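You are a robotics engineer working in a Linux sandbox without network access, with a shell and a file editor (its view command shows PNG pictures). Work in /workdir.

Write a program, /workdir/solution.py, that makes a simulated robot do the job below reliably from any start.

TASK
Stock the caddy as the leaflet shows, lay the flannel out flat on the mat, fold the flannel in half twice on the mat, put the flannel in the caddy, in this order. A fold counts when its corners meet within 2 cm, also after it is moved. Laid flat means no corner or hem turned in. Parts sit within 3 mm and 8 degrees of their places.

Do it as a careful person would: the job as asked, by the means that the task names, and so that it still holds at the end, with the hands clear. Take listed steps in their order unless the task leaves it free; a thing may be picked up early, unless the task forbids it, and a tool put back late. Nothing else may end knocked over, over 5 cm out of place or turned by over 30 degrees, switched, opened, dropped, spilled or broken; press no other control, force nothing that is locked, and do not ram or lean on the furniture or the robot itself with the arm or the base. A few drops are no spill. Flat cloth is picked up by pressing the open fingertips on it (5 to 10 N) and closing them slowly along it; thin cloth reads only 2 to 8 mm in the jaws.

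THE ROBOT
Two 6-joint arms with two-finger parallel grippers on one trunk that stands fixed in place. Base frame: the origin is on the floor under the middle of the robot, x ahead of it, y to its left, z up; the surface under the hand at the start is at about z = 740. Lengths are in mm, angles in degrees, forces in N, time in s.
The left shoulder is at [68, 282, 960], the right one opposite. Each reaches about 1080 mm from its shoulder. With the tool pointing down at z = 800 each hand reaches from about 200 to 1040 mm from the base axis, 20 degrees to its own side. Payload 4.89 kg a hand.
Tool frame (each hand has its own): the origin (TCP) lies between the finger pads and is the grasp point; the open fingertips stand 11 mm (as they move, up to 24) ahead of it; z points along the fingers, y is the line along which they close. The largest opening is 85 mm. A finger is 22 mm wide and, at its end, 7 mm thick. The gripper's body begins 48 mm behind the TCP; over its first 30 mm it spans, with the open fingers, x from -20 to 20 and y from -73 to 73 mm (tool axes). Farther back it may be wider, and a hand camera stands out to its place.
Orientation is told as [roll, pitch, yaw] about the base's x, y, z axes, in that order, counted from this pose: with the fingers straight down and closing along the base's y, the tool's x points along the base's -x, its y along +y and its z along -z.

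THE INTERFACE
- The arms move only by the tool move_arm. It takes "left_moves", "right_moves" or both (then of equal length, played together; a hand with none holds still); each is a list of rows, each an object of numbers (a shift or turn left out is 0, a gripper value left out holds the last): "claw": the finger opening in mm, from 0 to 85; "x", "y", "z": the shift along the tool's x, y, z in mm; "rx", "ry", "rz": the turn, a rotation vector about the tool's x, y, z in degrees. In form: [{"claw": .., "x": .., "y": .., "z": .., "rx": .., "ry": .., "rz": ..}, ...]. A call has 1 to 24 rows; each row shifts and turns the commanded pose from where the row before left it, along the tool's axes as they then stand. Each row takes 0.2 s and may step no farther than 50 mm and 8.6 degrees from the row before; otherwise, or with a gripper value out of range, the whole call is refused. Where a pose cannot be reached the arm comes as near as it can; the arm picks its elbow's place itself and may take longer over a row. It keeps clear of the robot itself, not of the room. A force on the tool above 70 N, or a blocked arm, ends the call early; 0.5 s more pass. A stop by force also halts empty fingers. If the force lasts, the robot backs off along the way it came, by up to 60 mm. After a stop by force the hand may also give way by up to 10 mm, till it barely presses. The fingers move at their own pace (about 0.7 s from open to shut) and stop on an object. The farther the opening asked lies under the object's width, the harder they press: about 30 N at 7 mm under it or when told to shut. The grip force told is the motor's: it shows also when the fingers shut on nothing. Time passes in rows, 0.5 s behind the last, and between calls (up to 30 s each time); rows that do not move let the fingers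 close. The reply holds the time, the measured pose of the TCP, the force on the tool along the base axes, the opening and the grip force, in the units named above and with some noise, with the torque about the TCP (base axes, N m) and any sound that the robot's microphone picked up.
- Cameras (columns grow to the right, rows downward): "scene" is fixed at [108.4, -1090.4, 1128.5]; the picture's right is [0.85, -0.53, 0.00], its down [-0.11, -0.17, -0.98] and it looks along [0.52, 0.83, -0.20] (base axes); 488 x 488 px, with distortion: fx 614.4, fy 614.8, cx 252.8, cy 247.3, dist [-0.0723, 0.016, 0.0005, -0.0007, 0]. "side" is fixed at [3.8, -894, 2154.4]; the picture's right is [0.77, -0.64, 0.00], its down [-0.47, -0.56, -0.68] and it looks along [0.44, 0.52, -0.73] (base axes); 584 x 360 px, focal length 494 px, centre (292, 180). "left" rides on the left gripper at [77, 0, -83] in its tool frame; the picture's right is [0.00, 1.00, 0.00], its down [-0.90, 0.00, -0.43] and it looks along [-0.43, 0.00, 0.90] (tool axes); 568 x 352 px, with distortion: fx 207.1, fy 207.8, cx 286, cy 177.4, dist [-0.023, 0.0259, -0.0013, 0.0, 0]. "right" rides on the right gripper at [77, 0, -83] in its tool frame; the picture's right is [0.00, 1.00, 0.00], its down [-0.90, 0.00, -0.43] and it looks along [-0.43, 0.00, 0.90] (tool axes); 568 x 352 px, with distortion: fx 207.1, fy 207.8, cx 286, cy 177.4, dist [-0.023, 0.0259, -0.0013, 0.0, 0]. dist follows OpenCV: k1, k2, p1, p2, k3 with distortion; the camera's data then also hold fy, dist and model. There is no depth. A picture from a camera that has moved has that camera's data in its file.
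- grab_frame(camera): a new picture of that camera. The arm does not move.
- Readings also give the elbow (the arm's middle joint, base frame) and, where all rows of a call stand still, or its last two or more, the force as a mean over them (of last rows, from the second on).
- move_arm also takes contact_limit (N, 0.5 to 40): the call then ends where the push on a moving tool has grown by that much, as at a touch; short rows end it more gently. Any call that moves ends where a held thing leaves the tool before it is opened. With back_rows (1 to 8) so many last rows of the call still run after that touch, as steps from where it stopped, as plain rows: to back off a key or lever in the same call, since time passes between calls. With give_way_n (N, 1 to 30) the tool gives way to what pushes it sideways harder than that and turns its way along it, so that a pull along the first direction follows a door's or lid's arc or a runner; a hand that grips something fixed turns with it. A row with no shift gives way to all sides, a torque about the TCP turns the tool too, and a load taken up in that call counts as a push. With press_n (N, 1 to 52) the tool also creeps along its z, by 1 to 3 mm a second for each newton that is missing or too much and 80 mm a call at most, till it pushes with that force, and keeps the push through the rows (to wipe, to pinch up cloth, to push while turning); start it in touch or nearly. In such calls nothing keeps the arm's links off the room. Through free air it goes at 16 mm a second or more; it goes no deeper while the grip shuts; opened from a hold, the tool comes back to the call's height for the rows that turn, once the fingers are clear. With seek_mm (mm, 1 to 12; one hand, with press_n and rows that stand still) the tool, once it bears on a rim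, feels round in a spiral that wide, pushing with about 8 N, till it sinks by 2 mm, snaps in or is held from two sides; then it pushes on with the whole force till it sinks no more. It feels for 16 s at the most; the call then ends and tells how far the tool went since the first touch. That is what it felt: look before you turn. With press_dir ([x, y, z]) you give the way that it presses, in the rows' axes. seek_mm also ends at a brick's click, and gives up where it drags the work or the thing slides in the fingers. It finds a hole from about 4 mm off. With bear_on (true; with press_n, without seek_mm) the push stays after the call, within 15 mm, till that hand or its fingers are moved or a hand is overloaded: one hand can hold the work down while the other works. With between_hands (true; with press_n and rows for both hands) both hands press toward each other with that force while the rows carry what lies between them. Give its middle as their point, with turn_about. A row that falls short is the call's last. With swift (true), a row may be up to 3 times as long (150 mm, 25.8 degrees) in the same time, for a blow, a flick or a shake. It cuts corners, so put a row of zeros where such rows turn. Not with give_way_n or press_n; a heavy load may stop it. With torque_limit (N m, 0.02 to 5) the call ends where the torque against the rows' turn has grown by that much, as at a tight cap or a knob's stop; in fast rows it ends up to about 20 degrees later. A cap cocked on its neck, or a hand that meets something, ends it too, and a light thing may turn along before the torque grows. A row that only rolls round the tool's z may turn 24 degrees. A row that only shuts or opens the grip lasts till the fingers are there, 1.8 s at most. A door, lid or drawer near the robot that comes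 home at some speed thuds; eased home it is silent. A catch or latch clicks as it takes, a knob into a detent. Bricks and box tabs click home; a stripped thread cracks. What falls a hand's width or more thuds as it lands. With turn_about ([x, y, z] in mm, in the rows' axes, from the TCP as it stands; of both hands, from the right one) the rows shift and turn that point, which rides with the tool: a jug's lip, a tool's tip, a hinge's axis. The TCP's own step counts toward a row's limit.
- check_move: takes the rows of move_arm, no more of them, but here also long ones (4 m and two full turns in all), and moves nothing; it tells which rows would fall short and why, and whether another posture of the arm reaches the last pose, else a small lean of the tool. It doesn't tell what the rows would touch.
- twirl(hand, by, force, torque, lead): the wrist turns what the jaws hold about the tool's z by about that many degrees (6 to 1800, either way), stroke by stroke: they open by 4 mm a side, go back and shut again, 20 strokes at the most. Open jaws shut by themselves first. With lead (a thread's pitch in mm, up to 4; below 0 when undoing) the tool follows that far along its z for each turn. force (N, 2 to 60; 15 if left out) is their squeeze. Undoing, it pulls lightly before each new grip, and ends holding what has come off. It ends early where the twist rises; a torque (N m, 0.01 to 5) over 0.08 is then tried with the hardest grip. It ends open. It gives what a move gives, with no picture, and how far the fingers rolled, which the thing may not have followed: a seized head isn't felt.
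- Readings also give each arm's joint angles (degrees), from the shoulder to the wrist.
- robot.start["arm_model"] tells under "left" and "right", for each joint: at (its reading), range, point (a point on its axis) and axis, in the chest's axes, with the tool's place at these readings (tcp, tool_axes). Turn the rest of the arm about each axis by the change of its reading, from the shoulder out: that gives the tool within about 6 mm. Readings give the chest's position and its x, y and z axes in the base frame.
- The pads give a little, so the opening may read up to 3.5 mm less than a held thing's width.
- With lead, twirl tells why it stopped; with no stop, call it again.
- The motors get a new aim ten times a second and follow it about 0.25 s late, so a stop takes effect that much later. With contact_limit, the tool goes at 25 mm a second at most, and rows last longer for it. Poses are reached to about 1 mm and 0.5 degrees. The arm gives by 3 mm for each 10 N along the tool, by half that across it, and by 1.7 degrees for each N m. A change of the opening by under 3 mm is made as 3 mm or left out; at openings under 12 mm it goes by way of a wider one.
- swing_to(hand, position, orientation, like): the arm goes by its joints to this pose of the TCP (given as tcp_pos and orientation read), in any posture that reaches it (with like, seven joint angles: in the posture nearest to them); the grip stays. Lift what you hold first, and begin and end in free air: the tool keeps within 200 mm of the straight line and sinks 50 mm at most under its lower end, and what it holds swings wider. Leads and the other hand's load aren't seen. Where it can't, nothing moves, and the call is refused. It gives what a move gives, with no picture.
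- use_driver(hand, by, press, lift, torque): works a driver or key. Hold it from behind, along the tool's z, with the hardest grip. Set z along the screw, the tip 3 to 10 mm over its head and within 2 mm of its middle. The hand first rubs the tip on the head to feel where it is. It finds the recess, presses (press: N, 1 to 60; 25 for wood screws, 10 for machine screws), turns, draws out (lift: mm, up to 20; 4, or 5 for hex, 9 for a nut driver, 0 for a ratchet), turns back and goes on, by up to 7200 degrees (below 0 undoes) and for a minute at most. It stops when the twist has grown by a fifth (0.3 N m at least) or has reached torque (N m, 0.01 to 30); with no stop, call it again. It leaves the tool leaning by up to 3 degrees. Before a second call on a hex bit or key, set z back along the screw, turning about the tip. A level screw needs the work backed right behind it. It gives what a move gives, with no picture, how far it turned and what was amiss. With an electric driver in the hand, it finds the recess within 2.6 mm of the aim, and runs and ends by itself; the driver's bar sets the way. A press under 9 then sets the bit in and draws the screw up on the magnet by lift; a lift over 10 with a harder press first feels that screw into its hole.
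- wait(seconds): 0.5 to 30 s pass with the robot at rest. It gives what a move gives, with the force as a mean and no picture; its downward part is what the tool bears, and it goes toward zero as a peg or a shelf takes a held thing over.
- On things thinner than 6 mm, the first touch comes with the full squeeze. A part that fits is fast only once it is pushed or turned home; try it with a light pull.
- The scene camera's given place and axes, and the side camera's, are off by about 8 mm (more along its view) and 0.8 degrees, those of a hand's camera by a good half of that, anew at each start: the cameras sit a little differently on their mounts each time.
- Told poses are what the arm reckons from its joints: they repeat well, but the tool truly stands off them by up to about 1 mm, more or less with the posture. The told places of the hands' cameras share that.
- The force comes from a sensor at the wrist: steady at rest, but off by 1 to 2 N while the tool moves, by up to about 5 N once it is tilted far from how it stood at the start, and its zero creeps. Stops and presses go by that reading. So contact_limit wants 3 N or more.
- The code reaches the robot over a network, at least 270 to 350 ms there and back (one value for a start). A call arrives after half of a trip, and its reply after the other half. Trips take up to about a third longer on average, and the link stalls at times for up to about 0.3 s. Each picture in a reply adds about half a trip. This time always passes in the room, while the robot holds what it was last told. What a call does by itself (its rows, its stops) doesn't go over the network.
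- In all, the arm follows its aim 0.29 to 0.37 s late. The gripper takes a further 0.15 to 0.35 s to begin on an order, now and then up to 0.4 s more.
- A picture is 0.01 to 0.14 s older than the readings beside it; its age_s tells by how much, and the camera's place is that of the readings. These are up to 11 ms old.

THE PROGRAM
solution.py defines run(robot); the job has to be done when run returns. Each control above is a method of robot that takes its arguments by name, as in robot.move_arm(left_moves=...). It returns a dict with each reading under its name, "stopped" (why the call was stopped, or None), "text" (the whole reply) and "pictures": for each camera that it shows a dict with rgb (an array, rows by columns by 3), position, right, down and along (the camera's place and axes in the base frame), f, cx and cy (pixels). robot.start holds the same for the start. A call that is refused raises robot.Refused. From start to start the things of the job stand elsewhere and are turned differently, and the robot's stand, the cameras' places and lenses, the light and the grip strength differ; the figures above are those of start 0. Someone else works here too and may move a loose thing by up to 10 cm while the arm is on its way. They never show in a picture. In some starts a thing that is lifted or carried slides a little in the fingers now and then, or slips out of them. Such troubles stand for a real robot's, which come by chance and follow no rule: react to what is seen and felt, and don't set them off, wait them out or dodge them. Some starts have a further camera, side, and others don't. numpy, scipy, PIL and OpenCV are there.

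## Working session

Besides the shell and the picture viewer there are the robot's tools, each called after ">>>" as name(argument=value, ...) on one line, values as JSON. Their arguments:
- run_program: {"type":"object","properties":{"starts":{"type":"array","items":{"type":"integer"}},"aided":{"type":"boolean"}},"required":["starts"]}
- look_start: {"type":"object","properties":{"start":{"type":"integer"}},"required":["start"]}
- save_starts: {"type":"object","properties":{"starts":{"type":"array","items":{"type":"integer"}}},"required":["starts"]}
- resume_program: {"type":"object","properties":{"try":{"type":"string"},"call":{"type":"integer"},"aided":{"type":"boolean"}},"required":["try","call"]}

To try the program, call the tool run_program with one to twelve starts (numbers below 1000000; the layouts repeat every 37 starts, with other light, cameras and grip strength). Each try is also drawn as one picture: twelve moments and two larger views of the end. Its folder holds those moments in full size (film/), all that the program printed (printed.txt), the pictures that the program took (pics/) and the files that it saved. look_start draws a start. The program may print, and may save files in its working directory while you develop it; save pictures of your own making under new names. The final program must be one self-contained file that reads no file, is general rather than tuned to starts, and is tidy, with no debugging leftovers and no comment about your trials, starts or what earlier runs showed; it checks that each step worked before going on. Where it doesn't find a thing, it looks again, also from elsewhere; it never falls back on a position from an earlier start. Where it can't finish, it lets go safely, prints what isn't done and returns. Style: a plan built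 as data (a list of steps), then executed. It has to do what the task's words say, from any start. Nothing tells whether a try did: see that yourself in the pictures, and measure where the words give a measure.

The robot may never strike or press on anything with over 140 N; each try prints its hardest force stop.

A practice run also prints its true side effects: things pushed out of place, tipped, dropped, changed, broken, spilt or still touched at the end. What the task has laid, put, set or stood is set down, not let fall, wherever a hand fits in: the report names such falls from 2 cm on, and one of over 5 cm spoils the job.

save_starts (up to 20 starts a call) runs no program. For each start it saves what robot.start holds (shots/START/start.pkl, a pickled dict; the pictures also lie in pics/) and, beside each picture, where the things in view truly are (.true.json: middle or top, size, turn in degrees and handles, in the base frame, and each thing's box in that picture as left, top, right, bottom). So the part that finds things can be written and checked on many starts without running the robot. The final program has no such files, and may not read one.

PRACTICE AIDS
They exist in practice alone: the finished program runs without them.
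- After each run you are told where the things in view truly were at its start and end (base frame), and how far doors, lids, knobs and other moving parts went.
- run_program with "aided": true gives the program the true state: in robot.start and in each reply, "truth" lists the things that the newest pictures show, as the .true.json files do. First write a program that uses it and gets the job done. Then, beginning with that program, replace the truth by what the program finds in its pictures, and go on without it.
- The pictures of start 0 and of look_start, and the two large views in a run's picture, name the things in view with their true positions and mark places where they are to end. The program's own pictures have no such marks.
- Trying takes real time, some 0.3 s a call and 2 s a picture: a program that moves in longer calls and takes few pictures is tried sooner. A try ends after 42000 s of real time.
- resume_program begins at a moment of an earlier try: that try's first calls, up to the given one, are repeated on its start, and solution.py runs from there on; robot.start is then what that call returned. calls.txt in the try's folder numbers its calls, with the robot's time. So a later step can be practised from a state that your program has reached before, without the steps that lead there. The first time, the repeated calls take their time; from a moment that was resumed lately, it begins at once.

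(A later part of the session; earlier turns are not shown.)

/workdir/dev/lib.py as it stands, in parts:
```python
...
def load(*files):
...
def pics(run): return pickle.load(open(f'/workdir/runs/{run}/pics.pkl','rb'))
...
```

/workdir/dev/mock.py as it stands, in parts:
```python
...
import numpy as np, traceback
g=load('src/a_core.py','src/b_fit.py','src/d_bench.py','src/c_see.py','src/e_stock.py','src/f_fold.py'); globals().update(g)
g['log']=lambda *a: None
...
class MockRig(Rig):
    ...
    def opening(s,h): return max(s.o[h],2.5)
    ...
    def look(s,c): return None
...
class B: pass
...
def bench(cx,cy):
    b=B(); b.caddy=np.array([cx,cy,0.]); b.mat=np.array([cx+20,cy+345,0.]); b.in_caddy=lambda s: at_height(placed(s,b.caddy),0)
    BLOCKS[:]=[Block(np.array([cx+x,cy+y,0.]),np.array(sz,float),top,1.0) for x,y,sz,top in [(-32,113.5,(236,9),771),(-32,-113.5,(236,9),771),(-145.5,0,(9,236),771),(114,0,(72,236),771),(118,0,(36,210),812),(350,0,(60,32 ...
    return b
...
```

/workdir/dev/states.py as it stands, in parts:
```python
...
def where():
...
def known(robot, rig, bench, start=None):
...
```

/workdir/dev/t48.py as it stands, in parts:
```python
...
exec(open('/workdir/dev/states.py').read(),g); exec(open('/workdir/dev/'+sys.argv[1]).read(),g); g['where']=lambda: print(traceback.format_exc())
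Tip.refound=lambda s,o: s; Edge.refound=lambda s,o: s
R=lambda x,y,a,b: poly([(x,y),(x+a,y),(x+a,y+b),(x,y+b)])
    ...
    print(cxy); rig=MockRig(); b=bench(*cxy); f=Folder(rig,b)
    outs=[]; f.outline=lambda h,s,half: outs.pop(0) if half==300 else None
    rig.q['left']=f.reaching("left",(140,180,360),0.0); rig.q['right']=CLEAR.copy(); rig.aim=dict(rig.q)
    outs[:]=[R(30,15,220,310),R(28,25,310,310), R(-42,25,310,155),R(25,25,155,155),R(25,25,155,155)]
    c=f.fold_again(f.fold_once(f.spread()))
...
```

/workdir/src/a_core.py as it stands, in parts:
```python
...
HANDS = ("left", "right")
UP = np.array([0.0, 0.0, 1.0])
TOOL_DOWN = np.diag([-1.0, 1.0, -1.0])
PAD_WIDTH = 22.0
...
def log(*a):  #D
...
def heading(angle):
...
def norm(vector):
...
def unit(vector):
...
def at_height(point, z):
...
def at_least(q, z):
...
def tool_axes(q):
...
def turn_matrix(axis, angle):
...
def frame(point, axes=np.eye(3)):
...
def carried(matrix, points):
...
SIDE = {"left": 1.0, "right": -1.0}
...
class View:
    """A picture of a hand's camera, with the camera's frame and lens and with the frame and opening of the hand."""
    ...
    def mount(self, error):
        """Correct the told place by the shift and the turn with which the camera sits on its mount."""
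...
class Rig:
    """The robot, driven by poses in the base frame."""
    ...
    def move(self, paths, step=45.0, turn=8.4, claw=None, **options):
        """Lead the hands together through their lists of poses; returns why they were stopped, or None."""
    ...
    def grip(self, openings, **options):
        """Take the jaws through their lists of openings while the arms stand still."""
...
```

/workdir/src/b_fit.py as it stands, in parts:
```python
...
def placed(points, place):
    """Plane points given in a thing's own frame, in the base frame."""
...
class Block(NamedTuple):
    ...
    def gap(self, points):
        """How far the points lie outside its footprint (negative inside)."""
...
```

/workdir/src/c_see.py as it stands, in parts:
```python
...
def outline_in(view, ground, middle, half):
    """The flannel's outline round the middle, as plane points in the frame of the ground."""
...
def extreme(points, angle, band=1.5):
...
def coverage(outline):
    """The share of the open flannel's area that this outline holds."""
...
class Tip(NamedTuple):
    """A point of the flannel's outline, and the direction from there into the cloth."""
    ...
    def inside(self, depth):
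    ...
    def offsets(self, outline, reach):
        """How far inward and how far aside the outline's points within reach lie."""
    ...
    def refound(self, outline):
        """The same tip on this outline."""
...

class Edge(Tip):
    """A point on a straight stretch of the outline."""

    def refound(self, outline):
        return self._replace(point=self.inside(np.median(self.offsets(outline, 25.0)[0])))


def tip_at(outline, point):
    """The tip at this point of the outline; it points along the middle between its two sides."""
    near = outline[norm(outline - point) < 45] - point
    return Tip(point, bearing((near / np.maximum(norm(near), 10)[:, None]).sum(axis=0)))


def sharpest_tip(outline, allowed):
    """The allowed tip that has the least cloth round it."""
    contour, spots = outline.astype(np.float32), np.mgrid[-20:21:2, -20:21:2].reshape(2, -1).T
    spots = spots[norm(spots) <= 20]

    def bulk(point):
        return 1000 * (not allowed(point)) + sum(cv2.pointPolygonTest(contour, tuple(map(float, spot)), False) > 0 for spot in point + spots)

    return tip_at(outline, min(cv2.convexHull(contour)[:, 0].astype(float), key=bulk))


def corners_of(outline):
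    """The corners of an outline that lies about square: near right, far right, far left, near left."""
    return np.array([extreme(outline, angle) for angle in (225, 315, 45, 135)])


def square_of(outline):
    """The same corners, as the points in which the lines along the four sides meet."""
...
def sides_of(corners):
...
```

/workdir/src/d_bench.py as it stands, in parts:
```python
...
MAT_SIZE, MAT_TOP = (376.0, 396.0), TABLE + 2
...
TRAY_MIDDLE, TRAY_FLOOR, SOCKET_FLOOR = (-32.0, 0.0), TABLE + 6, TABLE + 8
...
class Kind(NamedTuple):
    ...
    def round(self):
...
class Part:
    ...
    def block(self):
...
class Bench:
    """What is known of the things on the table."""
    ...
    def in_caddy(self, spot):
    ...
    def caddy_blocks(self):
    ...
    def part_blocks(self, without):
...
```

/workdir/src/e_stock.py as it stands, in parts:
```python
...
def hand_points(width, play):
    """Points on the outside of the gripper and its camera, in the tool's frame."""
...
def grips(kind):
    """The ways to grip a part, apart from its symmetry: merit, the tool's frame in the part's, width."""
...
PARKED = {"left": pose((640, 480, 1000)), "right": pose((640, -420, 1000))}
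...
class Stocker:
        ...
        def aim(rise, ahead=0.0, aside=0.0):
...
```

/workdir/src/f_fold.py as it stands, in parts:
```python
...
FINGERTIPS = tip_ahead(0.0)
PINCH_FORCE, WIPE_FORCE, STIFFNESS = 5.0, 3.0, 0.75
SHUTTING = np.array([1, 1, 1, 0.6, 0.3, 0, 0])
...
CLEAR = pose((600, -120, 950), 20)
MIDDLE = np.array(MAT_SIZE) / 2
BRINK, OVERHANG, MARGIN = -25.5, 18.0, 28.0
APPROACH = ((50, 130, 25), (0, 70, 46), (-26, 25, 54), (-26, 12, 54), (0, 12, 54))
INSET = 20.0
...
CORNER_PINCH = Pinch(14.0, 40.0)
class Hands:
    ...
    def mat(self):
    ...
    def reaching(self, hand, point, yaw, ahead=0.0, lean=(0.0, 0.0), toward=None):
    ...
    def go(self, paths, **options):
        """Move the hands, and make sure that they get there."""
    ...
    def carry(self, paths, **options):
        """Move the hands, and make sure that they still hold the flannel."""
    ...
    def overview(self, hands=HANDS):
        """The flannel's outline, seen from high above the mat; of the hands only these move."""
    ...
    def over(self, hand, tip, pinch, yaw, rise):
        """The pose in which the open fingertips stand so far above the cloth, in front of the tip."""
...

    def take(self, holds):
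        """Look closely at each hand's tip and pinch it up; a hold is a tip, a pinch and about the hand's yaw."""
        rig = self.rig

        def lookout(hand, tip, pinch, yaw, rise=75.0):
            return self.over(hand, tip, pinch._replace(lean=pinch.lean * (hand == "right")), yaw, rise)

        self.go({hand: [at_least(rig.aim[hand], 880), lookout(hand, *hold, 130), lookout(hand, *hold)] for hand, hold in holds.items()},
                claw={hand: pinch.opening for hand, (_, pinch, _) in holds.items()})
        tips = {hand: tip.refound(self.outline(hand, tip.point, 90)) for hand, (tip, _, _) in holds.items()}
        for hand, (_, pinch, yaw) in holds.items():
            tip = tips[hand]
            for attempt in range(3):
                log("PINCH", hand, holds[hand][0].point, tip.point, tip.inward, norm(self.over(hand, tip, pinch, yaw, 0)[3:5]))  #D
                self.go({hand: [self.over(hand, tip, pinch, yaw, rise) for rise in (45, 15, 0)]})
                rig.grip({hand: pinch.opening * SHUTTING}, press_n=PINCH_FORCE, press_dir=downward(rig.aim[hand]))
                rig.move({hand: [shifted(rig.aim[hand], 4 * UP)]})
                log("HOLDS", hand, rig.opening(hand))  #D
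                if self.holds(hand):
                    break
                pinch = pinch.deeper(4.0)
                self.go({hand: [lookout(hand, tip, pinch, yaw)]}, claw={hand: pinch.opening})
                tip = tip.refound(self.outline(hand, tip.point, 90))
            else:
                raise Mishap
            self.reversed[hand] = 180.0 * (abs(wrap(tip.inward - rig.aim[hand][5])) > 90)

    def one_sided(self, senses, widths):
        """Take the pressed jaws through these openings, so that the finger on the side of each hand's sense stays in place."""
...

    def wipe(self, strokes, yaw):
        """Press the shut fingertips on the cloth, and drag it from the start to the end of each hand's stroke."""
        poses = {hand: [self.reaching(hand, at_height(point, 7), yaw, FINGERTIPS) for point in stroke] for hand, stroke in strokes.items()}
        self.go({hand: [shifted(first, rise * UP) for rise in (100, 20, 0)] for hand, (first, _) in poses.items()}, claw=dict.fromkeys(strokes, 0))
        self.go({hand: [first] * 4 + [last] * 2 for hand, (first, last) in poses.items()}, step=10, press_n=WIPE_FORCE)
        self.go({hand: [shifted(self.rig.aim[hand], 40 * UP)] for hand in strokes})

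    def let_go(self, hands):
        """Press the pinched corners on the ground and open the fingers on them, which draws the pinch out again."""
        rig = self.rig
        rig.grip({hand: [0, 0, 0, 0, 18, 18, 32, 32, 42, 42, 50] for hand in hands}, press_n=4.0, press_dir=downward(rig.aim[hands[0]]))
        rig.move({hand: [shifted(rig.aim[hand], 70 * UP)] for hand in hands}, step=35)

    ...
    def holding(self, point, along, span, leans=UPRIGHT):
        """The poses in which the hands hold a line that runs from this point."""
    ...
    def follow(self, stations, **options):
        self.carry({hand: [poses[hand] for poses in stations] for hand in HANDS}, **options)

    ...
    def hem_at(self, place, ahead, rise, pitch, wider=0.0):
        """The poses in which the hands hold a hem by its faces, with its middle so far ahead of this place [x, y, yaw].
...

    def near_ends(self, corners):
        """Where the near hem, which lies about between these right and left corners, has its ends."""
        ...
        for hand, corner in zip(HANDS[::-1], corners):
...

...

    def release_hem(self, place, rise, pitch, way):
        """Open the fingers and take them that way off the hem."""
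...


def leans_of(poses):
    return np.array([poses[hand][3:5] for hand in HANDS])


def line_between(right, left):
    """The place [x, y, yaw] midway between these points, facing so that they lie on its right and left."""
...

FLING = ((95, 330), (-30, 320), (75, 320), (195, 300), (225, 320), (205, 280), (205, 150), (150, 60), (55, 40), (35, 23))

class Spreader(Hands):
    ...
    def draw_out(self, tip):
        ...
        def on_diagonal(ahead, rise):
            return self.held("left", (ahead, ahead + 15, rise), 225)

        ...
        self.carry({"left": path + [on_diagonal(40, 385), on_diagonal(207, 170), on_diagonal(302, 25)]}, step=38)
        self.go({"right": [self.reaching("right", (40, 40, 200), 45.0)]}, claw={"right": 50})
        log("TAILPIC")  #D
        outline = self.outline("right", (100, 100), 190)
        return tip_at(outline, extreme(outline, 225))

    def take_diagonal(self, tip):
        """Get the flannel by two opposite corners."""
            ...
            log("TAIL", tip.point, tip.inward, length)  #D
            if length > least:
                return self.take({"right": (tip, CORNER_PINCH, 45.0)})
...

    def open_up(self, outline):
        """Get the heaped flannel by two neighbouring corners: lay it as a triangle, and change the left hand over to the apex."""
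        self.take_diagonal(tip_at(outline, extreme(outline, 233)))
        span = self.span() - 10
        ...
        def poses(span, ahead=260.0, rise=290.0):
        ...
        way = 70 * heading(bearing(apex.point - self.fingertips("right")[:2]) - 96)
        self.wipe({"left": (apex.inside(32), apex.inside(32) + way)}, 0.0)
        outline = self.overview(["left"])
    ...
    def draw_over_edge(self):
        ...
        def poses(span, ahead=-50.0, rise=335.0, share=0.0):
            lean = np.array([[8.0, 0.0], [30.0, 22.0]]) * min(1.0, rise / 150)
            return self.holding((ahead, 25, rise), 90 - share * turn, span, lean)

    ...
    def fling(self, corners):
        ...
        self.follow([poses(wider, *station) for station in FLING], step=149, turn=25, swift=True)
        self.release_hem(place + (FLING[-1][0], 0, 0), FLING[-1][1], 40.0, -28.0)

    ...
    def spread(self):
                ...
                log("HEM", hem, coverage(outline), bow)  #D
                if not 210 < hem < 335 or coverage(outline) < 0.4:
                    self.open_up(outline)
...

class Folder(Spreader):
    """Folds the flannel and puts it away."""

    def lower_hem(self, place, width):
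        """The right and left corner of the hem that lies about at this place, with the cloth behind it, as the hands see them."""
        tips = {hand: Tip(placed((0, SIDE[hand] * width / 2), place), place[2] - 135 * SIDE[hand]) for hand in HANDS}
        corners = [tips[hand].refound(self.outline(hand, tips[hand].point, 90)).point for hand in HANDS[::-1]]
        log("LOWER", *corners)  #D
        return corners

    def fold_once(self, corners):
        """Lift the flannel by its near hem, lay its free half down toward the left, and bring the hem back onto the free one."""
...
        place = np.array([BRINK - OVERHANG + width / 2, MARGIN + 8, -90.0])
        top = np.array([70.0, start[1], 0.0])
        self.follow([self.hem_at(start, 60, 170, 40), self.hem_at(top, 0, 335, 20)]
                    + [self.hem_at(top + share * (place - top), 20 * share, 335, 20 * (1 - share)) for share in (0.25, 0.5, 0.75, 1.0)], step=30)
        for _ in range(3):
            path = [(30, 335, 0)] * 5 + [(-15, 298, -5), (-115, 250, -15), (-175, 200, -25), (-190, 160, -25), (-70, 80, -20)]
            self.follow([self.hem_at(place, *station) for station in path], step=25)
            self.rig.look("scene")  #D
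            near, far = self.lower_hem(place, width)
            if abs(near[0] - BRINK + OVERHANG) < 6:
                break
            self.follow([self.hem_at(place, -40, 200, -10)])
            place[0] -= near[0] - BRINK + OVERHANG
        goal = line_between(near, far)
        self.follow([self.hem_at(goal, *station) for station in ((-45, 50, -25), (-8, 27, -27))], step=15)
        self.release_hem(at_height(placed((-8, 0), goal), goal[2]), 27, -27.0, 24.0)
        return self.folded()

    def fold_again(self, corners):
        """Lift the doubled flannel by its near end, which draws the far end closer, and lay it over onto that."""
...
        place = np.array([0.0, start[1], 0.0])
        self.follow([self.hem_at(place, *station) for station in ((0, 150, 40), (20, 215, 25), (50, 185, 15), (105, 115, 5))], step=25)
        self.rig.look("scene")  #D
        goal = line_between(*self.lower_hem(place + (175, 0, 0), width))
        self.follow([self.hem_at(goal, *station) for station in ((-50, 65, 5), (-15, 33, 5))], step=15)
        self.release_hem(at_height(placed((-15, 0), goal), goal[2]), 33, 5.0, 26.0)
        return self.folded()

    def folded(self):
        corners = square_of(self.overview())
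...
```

```bash
cd /workdir; python3 - <<'E'
s=open('src/c_see.py').read()
old=s[s.index('class Edge(Tip):'):s.index('def tip_at(')]
new='''    def squared(self, outline):
        """The point in which the two edges beside this square corner meet, also if the corner is turned in."""
        point, sides = self.refound(outline).point, (self.inward - 45, self.inward + 45)
        for along, inward in (sides, sides[::-1]):
            point = point + np.median(Tip(point + 35 * heading(along), inward).offsets(outline, 25.0)[0]) * heading(inward)
        return point


'''
s=s.replace("\n\n"+old,"\n"+new)
old=s[s.index('def sharpest_tip('):s.index('def corners_of(')]
s=s.replace(old,'')
open('src/c_see.py','w').write(s)

s=open('src/f_fold.py').read()
def rep(a,b,n=1):
    global s
    assert s.count(a)>=1,a
    s=s.replace(a,b)
def between(a,b,new):
    global s
    i=s.index(a); j=s.index(b,i) if b else len(s)
    s=s[:i]+new+s[j:]
rep("BRINK, OVERHANG, MARGIN = -25.5, 18.0, 28.0","BRINK, OVERHANG, MARGIN = -25.5, 18.0, 36.0")
between("    def near_ends(","    def release_hem(",'''    def near_ends(self, ends):
        """Where the near hem, which lies about between this right and left end, truly has its ends."""
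        goals = {"left": self.reaching("left", (max(ends[:, 0].mean(), -30) + 40, ends[:, 1].mean(), 170), 0.0), "right": CLEAR}
        self.go({hand: [at_least(self.rig.aim[hand], 850), goals[hand]] for hand in HANDS}, claw={"left": 85})
        outline = self.outline("left", ends.mean(axis=0), 230)
        ends = np.array([Tip(end, inward).squared(outline) for end, inward in zip(ends, (45, -45))])
        log("ENDS", *ends)  #D
        return ends

    def overhang(self, ends):
        """Drag the near hem until it stands out over the table's edge; returns its right and left end."""
        for _ in range(4):
            misses = BRINK - OVERHANG - ends[:, 0]
            wrong = np.abs(misses) > 8
            aside = wrong.all() * (np.clip(ends[0, 1], MARGIN - 10, MARGIN + 10) - ends[0, 1])
            ways = wrong[:, None] * np.column_stack([misses + 3 * np.sign(misses), aside + 0.05 * np.minimum(misses, 0) * (1, -1)])
            spots = ends + [(50, 18), (50, -18)]
            if wrong.any():
                self.wipe({hand: (spot, spot + way) for hand, spot, way in zip(HANDS[::-1], spots, ways) if way.any()})
            ends = self.near_ends(ends + ways)
            if np.abs(BRINK - OVERHANG - ends[:, 0]).max() < 8:
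                return ends
        raise Mishap

    def choose_grips(self, width, bites, ways):
        """Settle how the hands are to hold a hem: how far each one bites, how far its fingers point to the left, and its yaw."""
        for hand, bite, (toe, yaw) in zip(HANDS, bites, ways):
            slant = PAD_WIDTH / 2 * np.sin(np.radians(toe))
            tips = (0, SIDE[hand] * (width / 2 - INSET) + slant, abs(slant) - bite)
            self.grips[hand] = frame(tips, turn_matrix("x", toe) @ turn_matrix("z", yaw) @ TOOL_DOWN) @ frame(-FINGERTIPS * UP)
            self.reversed[hand] = -yaw

    def take_by_faces(self, ends, ways):
        """Take the overhanging hem by its faces, close to its right and left end; returns its place and its length."""
        place, width = line_between(*ends), norm(ends[1] - ends[0])
        self.choose_grips(width, BRINK - 1 - ends[::-1, 0], ways)
        self.go(self.hem_path(place, APPROACH), claw=dict.fromkeys(HANDS, 44))
        self.rig.grip(dict.fromkeys(HANDS, [22, 0]))
        log("HOLDS faces", self.rig.opening("left"), self.rig.opening("right"))  #D
        self.carry(self.hem_path(place, [(8, 50, 52)]))
        return place, width

''')
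between("    def release_hem(","\n\ndef leans_of",'''    def release_hem(self, place, ahead, rise, pitch, way):
        """Open the fingers at this station and take them that way off the hem."""
        for hand in HANDS: self.rig.look(hand)  #D
        self.rig.grip(dict.fromkeys(HANDS, [15]))
        self.go(self.hem_path(place, [(ahead + way, rise, pitch), (ahead + way, rise + 40, pitch), (ahead, 140, np.clip(pitch, -15, 25))]), step=20)
''')
rep('''    def near_ends(''','''    def hem_path(self, place, stations):
        return paths_of([self.hem_at(place, *station) for station in stations])

    def near_ends(''')
rep('''        self.carry({hand: [poses[hand] for poses in stations] for hand in HANDS}, **options)''','''        self.carry(paths_of(stations), **options)''')
rep('''def leans_of(poses):''','''def paths_of(stations):
    return {hand: [poses[hand] for poses in stations] for hand in HANDS}


def leans_of(poses):''')
rep("def wipe(self, strokes, yaw):","def wipe(self, strokes):")
rep("at_height(point, 7), yaw, FINGERTIPS)","at_height(point, 7), 0.0, FINGERTIPS)")
rep("apex.inside(32) + way)}, 0.0)","apex.inside(32) + way)})")
# caddy guard
rep('''    def take(self, holds):''','''    def has_room(self, hand, tip, yaw):
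        """Whether the hand can pinch this tip without touching the caddy or what stands in it."""
        q = self.over(hand, tip, CORNER_PINCH, yaw, 0)
        points = carried(frame(q[:3], tool_axes(q)), hand_points(CORNER_PINCH.opening, 10))
        return all(np.maximum(block.gap(points), points[:, 2] - block.top).min() > 5 for block in self.bench.caddy_blocks() + self.bench.part_blocks(None))

    def take(self, holds):''')
rep('''                log("PINCH", hand''','''                if not self.has_room(hand, tip, yaw):
                    raise Mishap
                log("PINCH", hand''')
rep("(ahead, ahead + 15, rise), 225)","(ahead, ahead + 40, rise), 225)")
rep('self.reaching("right", (40, 40, 200), 45.0)','self.reaching("right", (40, 60, 200), 45.0)')
rep('self.outline("right", (100, 100), 190)','self.outline("right", (100, 120), 190)')
rep('''            if length > least:''','''            if length > least and self.has_room("right", tip, 45.0):''')
rep('''        self.take_diagonal(tip_at(outline, extreme(outline, 233)))''','''        tips = [tip_at(outline, extreme(outline, angle)) for angle in (233, 180, 135, 45)]
        self.take_diagonal(max(tips, key=lambda tip: self.has_room("left", tip, 0.0)))''')
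rep("self.holding((ahead, 25, rise), 90 - share * turn","self.holding((ahead, MARGIN, rise), 90 - share * turn")
rep('''                if not 210 < hem < 335 or coverage(outline) < 0.4:''','''                if not 210 < hem < 335 or coverage(outline) < 0.4 or not self.has_room("right", Tip(corners[0], 45.0), 45.0):''')
rep("(150, 60), (55, 40), (35, 23))","(150, 60), (55, 40), (10, 23))")
rep("self.release_hem(place + (FLING[-1][0], 0, 0), FLING[-1][1], 40.0, -28.0)","self.release_hem(place, *FLING[-1], 40.0, -28.0)")
between("    def lower_hem(",None,'''    def lower_hem(self, place, width):
        """The right and left end of the hem that lies about at this place, with the cloth behind it, as the hands see them."""
        tips = {hand: Tip(placed((0, SIDE[hand] * width / 2), place), place[2] - 135 * SIDE[hand]) for hand in HANDS[::-1]}
        outlines = {hand: self.outline(hand, tip.point, 110) for hand, tip in tips.items()}
        ends = [tip.squared(outlines[hand]) for hand, tip in tips.items()]
        log("LOWER", *ends, [norm(outlines[hand] - end).min().round(1) for hand, end in zip(tips, ends)])  #D
        return ends

    def fold_once(self, corners):
        """Lift the flannel by its near hem, lay its free half down toward the left, and bring the hem back onto the free one."""
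        start, width = self.take_by_faces(self.overhang(corners[[0, 3]]), ((26.0, 90.0), (40.0, 90.0)))
        place = np.array([BRINK - OVERHANG + width / 2, MARGIN + 4, -90.0])
        top = np.array([70.0, start[1], 0.0])
        self.follow([self.hem_at(start, 60, 170, 40), self.hem_at(top, 0, 335, 20)]
                    + [self.hem_at(top + share * (place - top), 45 * share, 335, 20 * (1 - share)) for share in (0.25, 0.5, 0.75, 1.0)], step=30)
        for _ in range(3):
            self.carry(self.hem_path(place, [(48, 335, 0)] * 4 + list(LAY_ONCE)), step=25)
            self.rig.look("scene")  #D
            near, far = self.lower_hem(place, width)
            if abs(near[0] - BRINK + OVERHANG) < 7:
                break
            self.carry(self.hem_path(place, [(-40, 200, -10)]))
            place[0] -= near[0] - BRINK + OVERHANG
        goal = line_between(near, far)
        self.carry(self.hem_path(goal, ((-40, 50, -25), (0, 27, -27))), step=15)
        self.release_hem(goal, 0, 27, -27, 22)
        return self.folded()

    def fold_again(self, corners):
        """Lift the doubled flannel by its near end, which draws the far end closer, and lay it over onto that."""
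        start, width = self.take_by_faces(self.near_ends(corners[[0, 3]]), ((0.0, -90.0), (44.0, -90.0)))
        place = np.array([0.0, start[1], 0.0])
        self.carry(self.hem_path(place, ((-10, 150, 40), (-22, 218, 35), (30, 180, 15), (95, 110, 5))), step=25)
        self.rig.look("scene")  #D
        right, left = self.lower_hem(place + (172, 0, 0), width)
        goal = line_between(right, right + width * unit(left - right))
        self.carry(self.hem_path(goal, ((-45, 65, 5), (V["short"], 33, 5))), step=15)
        self.release_hem(goal, V["short"], 33, 5, 24)
        return self.folded()

    def folded(self):
        corners = square_of(self.overview())
        log("FOLDED", sides_of(corners), corners.round().tolist())  #D
        return corners

    def stow(self, corners):
        """Take the folded flannel by its fold, and lay it in the caddy's tray."""
        ends = self.near_ends(corners[[0, 3]])
        place, tilt = line_between(*ends), V["tilt"]
        self.choose_grips(norm(ends[1] - ends[0]), (22.0, 22.0), ((-8.0, -90.0), (V["toe"], -90.0)))
        self.go(self.hem_path(place, [(V["bite"] - 19 - 22 * np.sin(np.radians(tilt)), rise, tilt) for rise in (150, 60, 30)]), claw=dict.fromkeys(HANDS, 38))
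        self.rig.look("left")  #D
        if V["sided"]:  #D
            self.one_sided(dict.fromkeys(HANDS, 1), (38, 30, 22, 14, 0))
        else:  #D
            self.rig.grip(dict.fromkeys(HANDS, 38 * SHUTTING), press_n=4.0)  #D
        log("HOLDS stow", self.rig.opening("left"), self.rig.opening("right"))  #D
        self.rig.look("left")  #D
        tray = self.bench.in_caddy(TRAY_MIDDLE)
        tray = at_height(carried(np.linalg.inv(self.mat), at_height(tray, MAT_TOP)), tray[2] - self.bench.mat[2])
        self.carry(self.hem_path(place, ((35, 50, 0), (55, 100, 0), (110, 170, 0), (115, 215, 0))), step=25)
        self.rig.look("scene")  #D
        self.carry(self.hem_path(tray, LAY_IN_TRAY), step=20)
        self.release_hem(tray, *LAY_IN_TRAY[-1], -18)
        self.go({"right": [PARKED["right"]], "left": [self.reaching("left", at_height(tray[:2] + (40, 0), 200), 0.0)]}, claw={"left": 85})
        log("STOWED")  #D
        self.rig.look("left")
''')
rep('''class Folder(Spreader):''','''LAY_ONCE = ((48, 314, 0), (28, 296, -3), (-45, 275, -10), (-150, 240, -22), (-198, 205, -30), (-205, 170, -30), (-70, 80, -20))
LAY_IN_TRAY = ((60, 215, 0), (92, 205, 0), (92, 205, 0), (92, 165, 0), (70, 142, 5), (20, 112, 15), (-35, 68, 22), (-72, 36, 25))


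class Folder(Spreader):''')
open('src/f_fold.py','w').write(s)
E
cat > dev/exp15.py <<'E'


LIMIT = 330
KEYS = ("short", "sided", "tilt", "bite", "toe")
VARIANTS = {0: (-6, 1, 0, 30, 30), 1: (-6, 1, -10, 30, 30), 3: (-10, 0, -8, 30, 25), 5: (-10, 1, -10, 30, 25), 6: (-2, 1, 0, 30, 25), 8: (-6, 0, 0, 30, 30),
            9: (-2, 1, -10, 26, 25), 13: (-6, 1, -6, 33, 25), 14: (-10, 1, 0, 26, 30), 15: (-2, 0, -8, 33, 30), 18: (-6, 1, -10, 33, 25), 24: (-6, 1, -6, 30, 25)}
V = {"flings": 3, **dict(zip(KEYS, VARIANTS[1]))}


def run(robot):
    rig, bench = Rig(robot), Bench()
    folder = Folder(rig, bench)
    try:
        V.update(zip(KEYS, VARIANTS[known(robot, rig, bench)]))
        log("VARIANT", V)
        rig.move({hand: [at_least(rig.aim[hand], 930), PARKED[hand]] for hand in HANDS})
        folder.stow(folder.fold_again(folder.fold_once(folder.spread())))
    except (Mishap, Failed, robot.Refused):
        where()
        log(__import__("sys").exc_info()[1])
        rig.look("scene")
    finally:
        pickle.dump(_PICS, open("pics.pkl", "wb"))
E
cd dev; sed -i 's/Tip.refound=lambda s,o: s; Edge.refound=lambda s,o: s/Tip.refound=lambda s,o: s; Tip.squared=lambda s,o: s.point; norm0=norm/; s/R(30,15,220,310),R(28,25,310,310), R(-42,25,310,155),R(25,25,155,155),R(25,25,155,155)/R(30,35,220,310),R(10,35,310,310), R(-42,40,310,155),R(15,40,155,155),R(25,25,155,155)/; s/if half==300 else None/if half==300 else np.zeros((1,2))/' t48.py
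python3 - <<'E'
s=open('/workdir/dev/mock.py').read()
s=s.replace("b=B(); b.caddy","b=Bench(); b.caddy").replace("; b.in_caddy=lambda s: at_height(placed(s,b.caddy),0)","")
open('/workdir/dev/mock.py','w').write(s)
E
python t48.py exp15.py
```

```text
(813, -40)
   release_hem<fling<spread gap 208 spare 109 roll 117 reg 0.91 lean 54 rows 10 caddy 23 low -1 bend 213
   stow gap 42 spare 2 roll 119 reg 0.86 lean 38 rows 76 caddy 14 low 5 bend 178
   release_hem<stow gap 42 spare 253 roll 96 reg 0.89 lean 38 rows 8 caddy 0 low 9 bend 180
   t 142
(813, 60)
   wipe<overhang<fling<spread gap 166 spare 0 roll 40 reg 1.00 lean 8 rows 27 caddy 42 low 5 bend 140
   release_hem<fling<spread gap 199 spare 121 roll 123 reg 0.93 lean 54 rows 10 caddy 23 low -1 bend 207
   release_hem<fold_again gap 57 spare 0 roll 123 reg 0.80 lean 44 rows 9 caddy 31 low 16 bend 133
   stow gap 42 spare -5 roll 126 reg 0.86 lean 38 rows 76 caddy 14 low 5 bend 178
   release_hem<stow gap 42 spare 280 roll 105 reg 0.92 lean 38 rows 8 caddy 0 low 9 bend 180
   t 144
(763, -140)
   release_hem<fling<spread gap 208 spare 68 roll 111 reg 0.87 lean 54 rows 10 caddy 23 low -1 bend 221
   stow gap 42 spare 0 roll 113 reg 0.85 lean 38 rows 76 caddy 14 low 5 bend 180
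   release_hem<stow gap 42 spare 189 roll 85 reg 0.85 lean 38 rows 8 caddy 0 low 9 bend 182
   t 141
(763, 60)
   release_hem<fling<spread gap 193 spare 69 roll 125 reg 0.92 lean 54 rows 10 caddy 23 low -1 bend 212
   release_hem<stow gap 42 spare 241 roll 107 reg 0.93 lean 38 rows 8 caddy 0 low 9 bend 185
   t 144
(813, -90)
   release_hem<fling<spread gap 208 spare 111 roll 113 reg 0.89 lean 54 rows 10 caddy 23 low -1 bend 214
   stow gap 42 spare -17 roll 115 reg 0.85 lean 38 rows 76 caddy 14 low 5 bend 177
   release_hem<stow gap 42 spare 224 roll 91 reg 0.87 lean 38 rows 8 caddy 0 low 9 bend 179
   t 141
(763, -40)
   take_by_faces<fling<spread gap 208 spare 2 roll 119 reg 0.89 lean 63 rows 29 caddy 56 low 4 bend 262
   release_hem<fling<spread gap 208 spare 55 roll 119 reg 0.92 lean 54 rows 10 caddy 23 low -1 bend 220
   release_hem<stow gap 42 spare 222 roll 97 reg 0.89 lean 38 rows 8 caddy 0 low 9 bend 185
   t 142
```

```bash
cd /workdir; python3 - <<'E'
s=open('src/f_fold.py').read()
def rep(a,b):
    global s
    assert s.count(a)>=1,a
    s=s.replace(a,b)
rep("(55, 40), (10, 23))","(55, 40), (10, 25))")
rep("((60, 215, 0), (92, 205, 0), (92, 205, 0), (92, 165, 0), (70, 142, 5), (20, 112, 15), (-35, 68, 22), (-72, 36, 25))","((60, 215, 15), (84, 205, 15), (84, 205, 15), (84, 165, 15), (66, 142, 15), (20, 112, 15), (-35, 68, 15), (-68, 36, 15))")
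rep("*LAY_IN_TRAY[-1], -18)","*LAY_IN_TRAY[-1], -15)")
rep("((35, 50, 0), (55, 100, 0), (110, 170, 0), (115, 215, 0))","((35, 50, 0), (55, 100, 5), (100, 170, 15), (105, 215, 15))")
i=s.index("        poses = {hand: [self.reaching(hand, at_height(point, 7)"); j=s.index("    def let_go(")
s=s[:i]+'''        def path(*stations):
            return {hand: [self.reaching(hand, at_height(stroke[end], rise), 0.0, FINGERTIPS) for end, rise in stations] for hand, stroke in strokes.items()}

        self.go(path((0, 107), (0, 27), (0, 7)), claw=dict.fromkeys(strokes, 0))
        self.go(path(*[(0, 7)] * 4, *[(1, 7)] * 2), step=10, press_n=WIPE_FORCE)
        self.go(path((1, 45)))

'''+s[j:]
open('src/f_fold.py','w').write(s)
E
cd dev; python t48.py exp15.py; cd ..; dev/build.sh src/a_core.py src/b_fit.py src/d_bench.py src/c_see.py src/e_stock.py src/f_fold.py dev/states.py dev/exp15.py
cd dev; cat > t51.py <<'E'
# replay of the new corner finder on run 040's pictures
from mock import *
import pickle
P=pickle.load(open('/workdir/runs/040_start8/pics.pkl','rb'))
b=bench(813,60); b.mat=np.array([832.27,404.19,0.08]); f=Folder(None,b)
def view(i):
    p=P[i]; v=View(p,p['cam'],p['tool'],0); v.mount(p['mount']); return v
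def truth(i):
    c=[t for t in P[i]['truth'] if t['name']=='flannel'][0]['own_corners']; return carried(np.linalg.inv(f.mat),c).round(1)
for i,tips in [(3,[((-43,35),45),((-43,340),-45)]),(13,[((-43,25),45),((-43,335),-45)]),(19,[((-43,28),45)]),(20,[((265,28),135)]),(22,[((-43,28),45)]),(23,[((265,28),135)]),(29,[((-41,30),45),((-35,198),-45)]),(35,[((200,30),135)]),(36,[((200,190),225)])]:
    for pt,inw in tips:
        o=outline_in(view(i),f.mat,np.array(pt,float),110); t=Tip(np.array(pt,float),inw); T=truth(i)
        s=t.squared(o); print(i,t.refound(o).point,s,'gap',norm(o-s).min().round(1),'true',T[norm(T[:,:2]-s).argmin()])
E
python t51.py
```

```text
(813, -40)
   release_hem<stow gap 42 spare 217 roll 96 reg 0.88 lean 33 rows 8 caddy 4 low 10 bend 163
   t 142
(813, 60)
   release_hem<fold_again gap 57 spare 0 roll 123 reg 0.80 lean 44 rows 9 caddy 31 low 16 bend 133
   release_hem<stow gap 42 spare 249 roll 106 reg 0.90 lean 33 rows 8 caddy 4 low 10 bend 164
   t 143
(763, -140)
   release_hem<stow gap 42 spare 198 roll 85 reg 0.86 lean 33 rows 8 caddy 4 low 10 bend 164
   t 141
(763, 60)
   release_hem<stow gap 42 spare 278 roll 107 reg 0.91 lean 33 rows 8 caddy 4 low 10 bend 169
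   t 143
(813, -90)
   release_hem<stow gap 42 spare 189 roll 91 reg 0.87 lean 33 rows 8 caddy 4 low 10 bend 162
   t 141
(763, -40)
   take_by_faces<fling<spread gap 208 spare 2 roll 119 reg 0.89 lean 63 rows 29 caddy 56 low 4 bend 262
   release_hem<stow gap 42 spare 256 roll 97 reg 0.88 lean 33 rows 8 caddy 4 low 10 bend 168
   t 142
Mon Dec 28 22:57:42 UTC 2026
3 [-40.5  37.7] [-43.  31.] gap 6.4 true [-40.5  32.1  -6. ]
3 [-36.  342.9] [-37. 342.] gap 0.0 true [-37.1 345.1   4. ]
13 [-40.3  27.5] [-42.  23.] gap 4.2 true [-40.5  22.1  -6. ]
13 [-43.  333.4] [-43. 337.] gap 3.0 true [-43.1 335.1   1. ]
19 [-62.4  42.3] [-63.5  31. ] gap 10.5 true [-46.5  31.1 -22. ]
20 [259.6  37. ] [264.  23.] gap 13.5 true [241.5  37.7   1. ]
22 [-40.8  37. ] [-38.  32.] gap 4.0 true [-38.5  33.1  -4. ]
23 [268.5  32. ] [280.  23.] gap 13.5 true [257.5  41.7   1. ]
29 [-37.8  34.6] [-39.  31.] gap 3.2 true [-38.5  33.1  -4. ]
29 [-33.  194.4] [-36.5 194. ] gap 1.8 true [-36.5  48.1   7. ]
35 [218.   29.4] [224.  31.] gap 3.2 true [217.5  27.8   1. ]
36 [233.  178.7] [231. 184.] gap 3.2 true [220.5  50.8   8. ]
```

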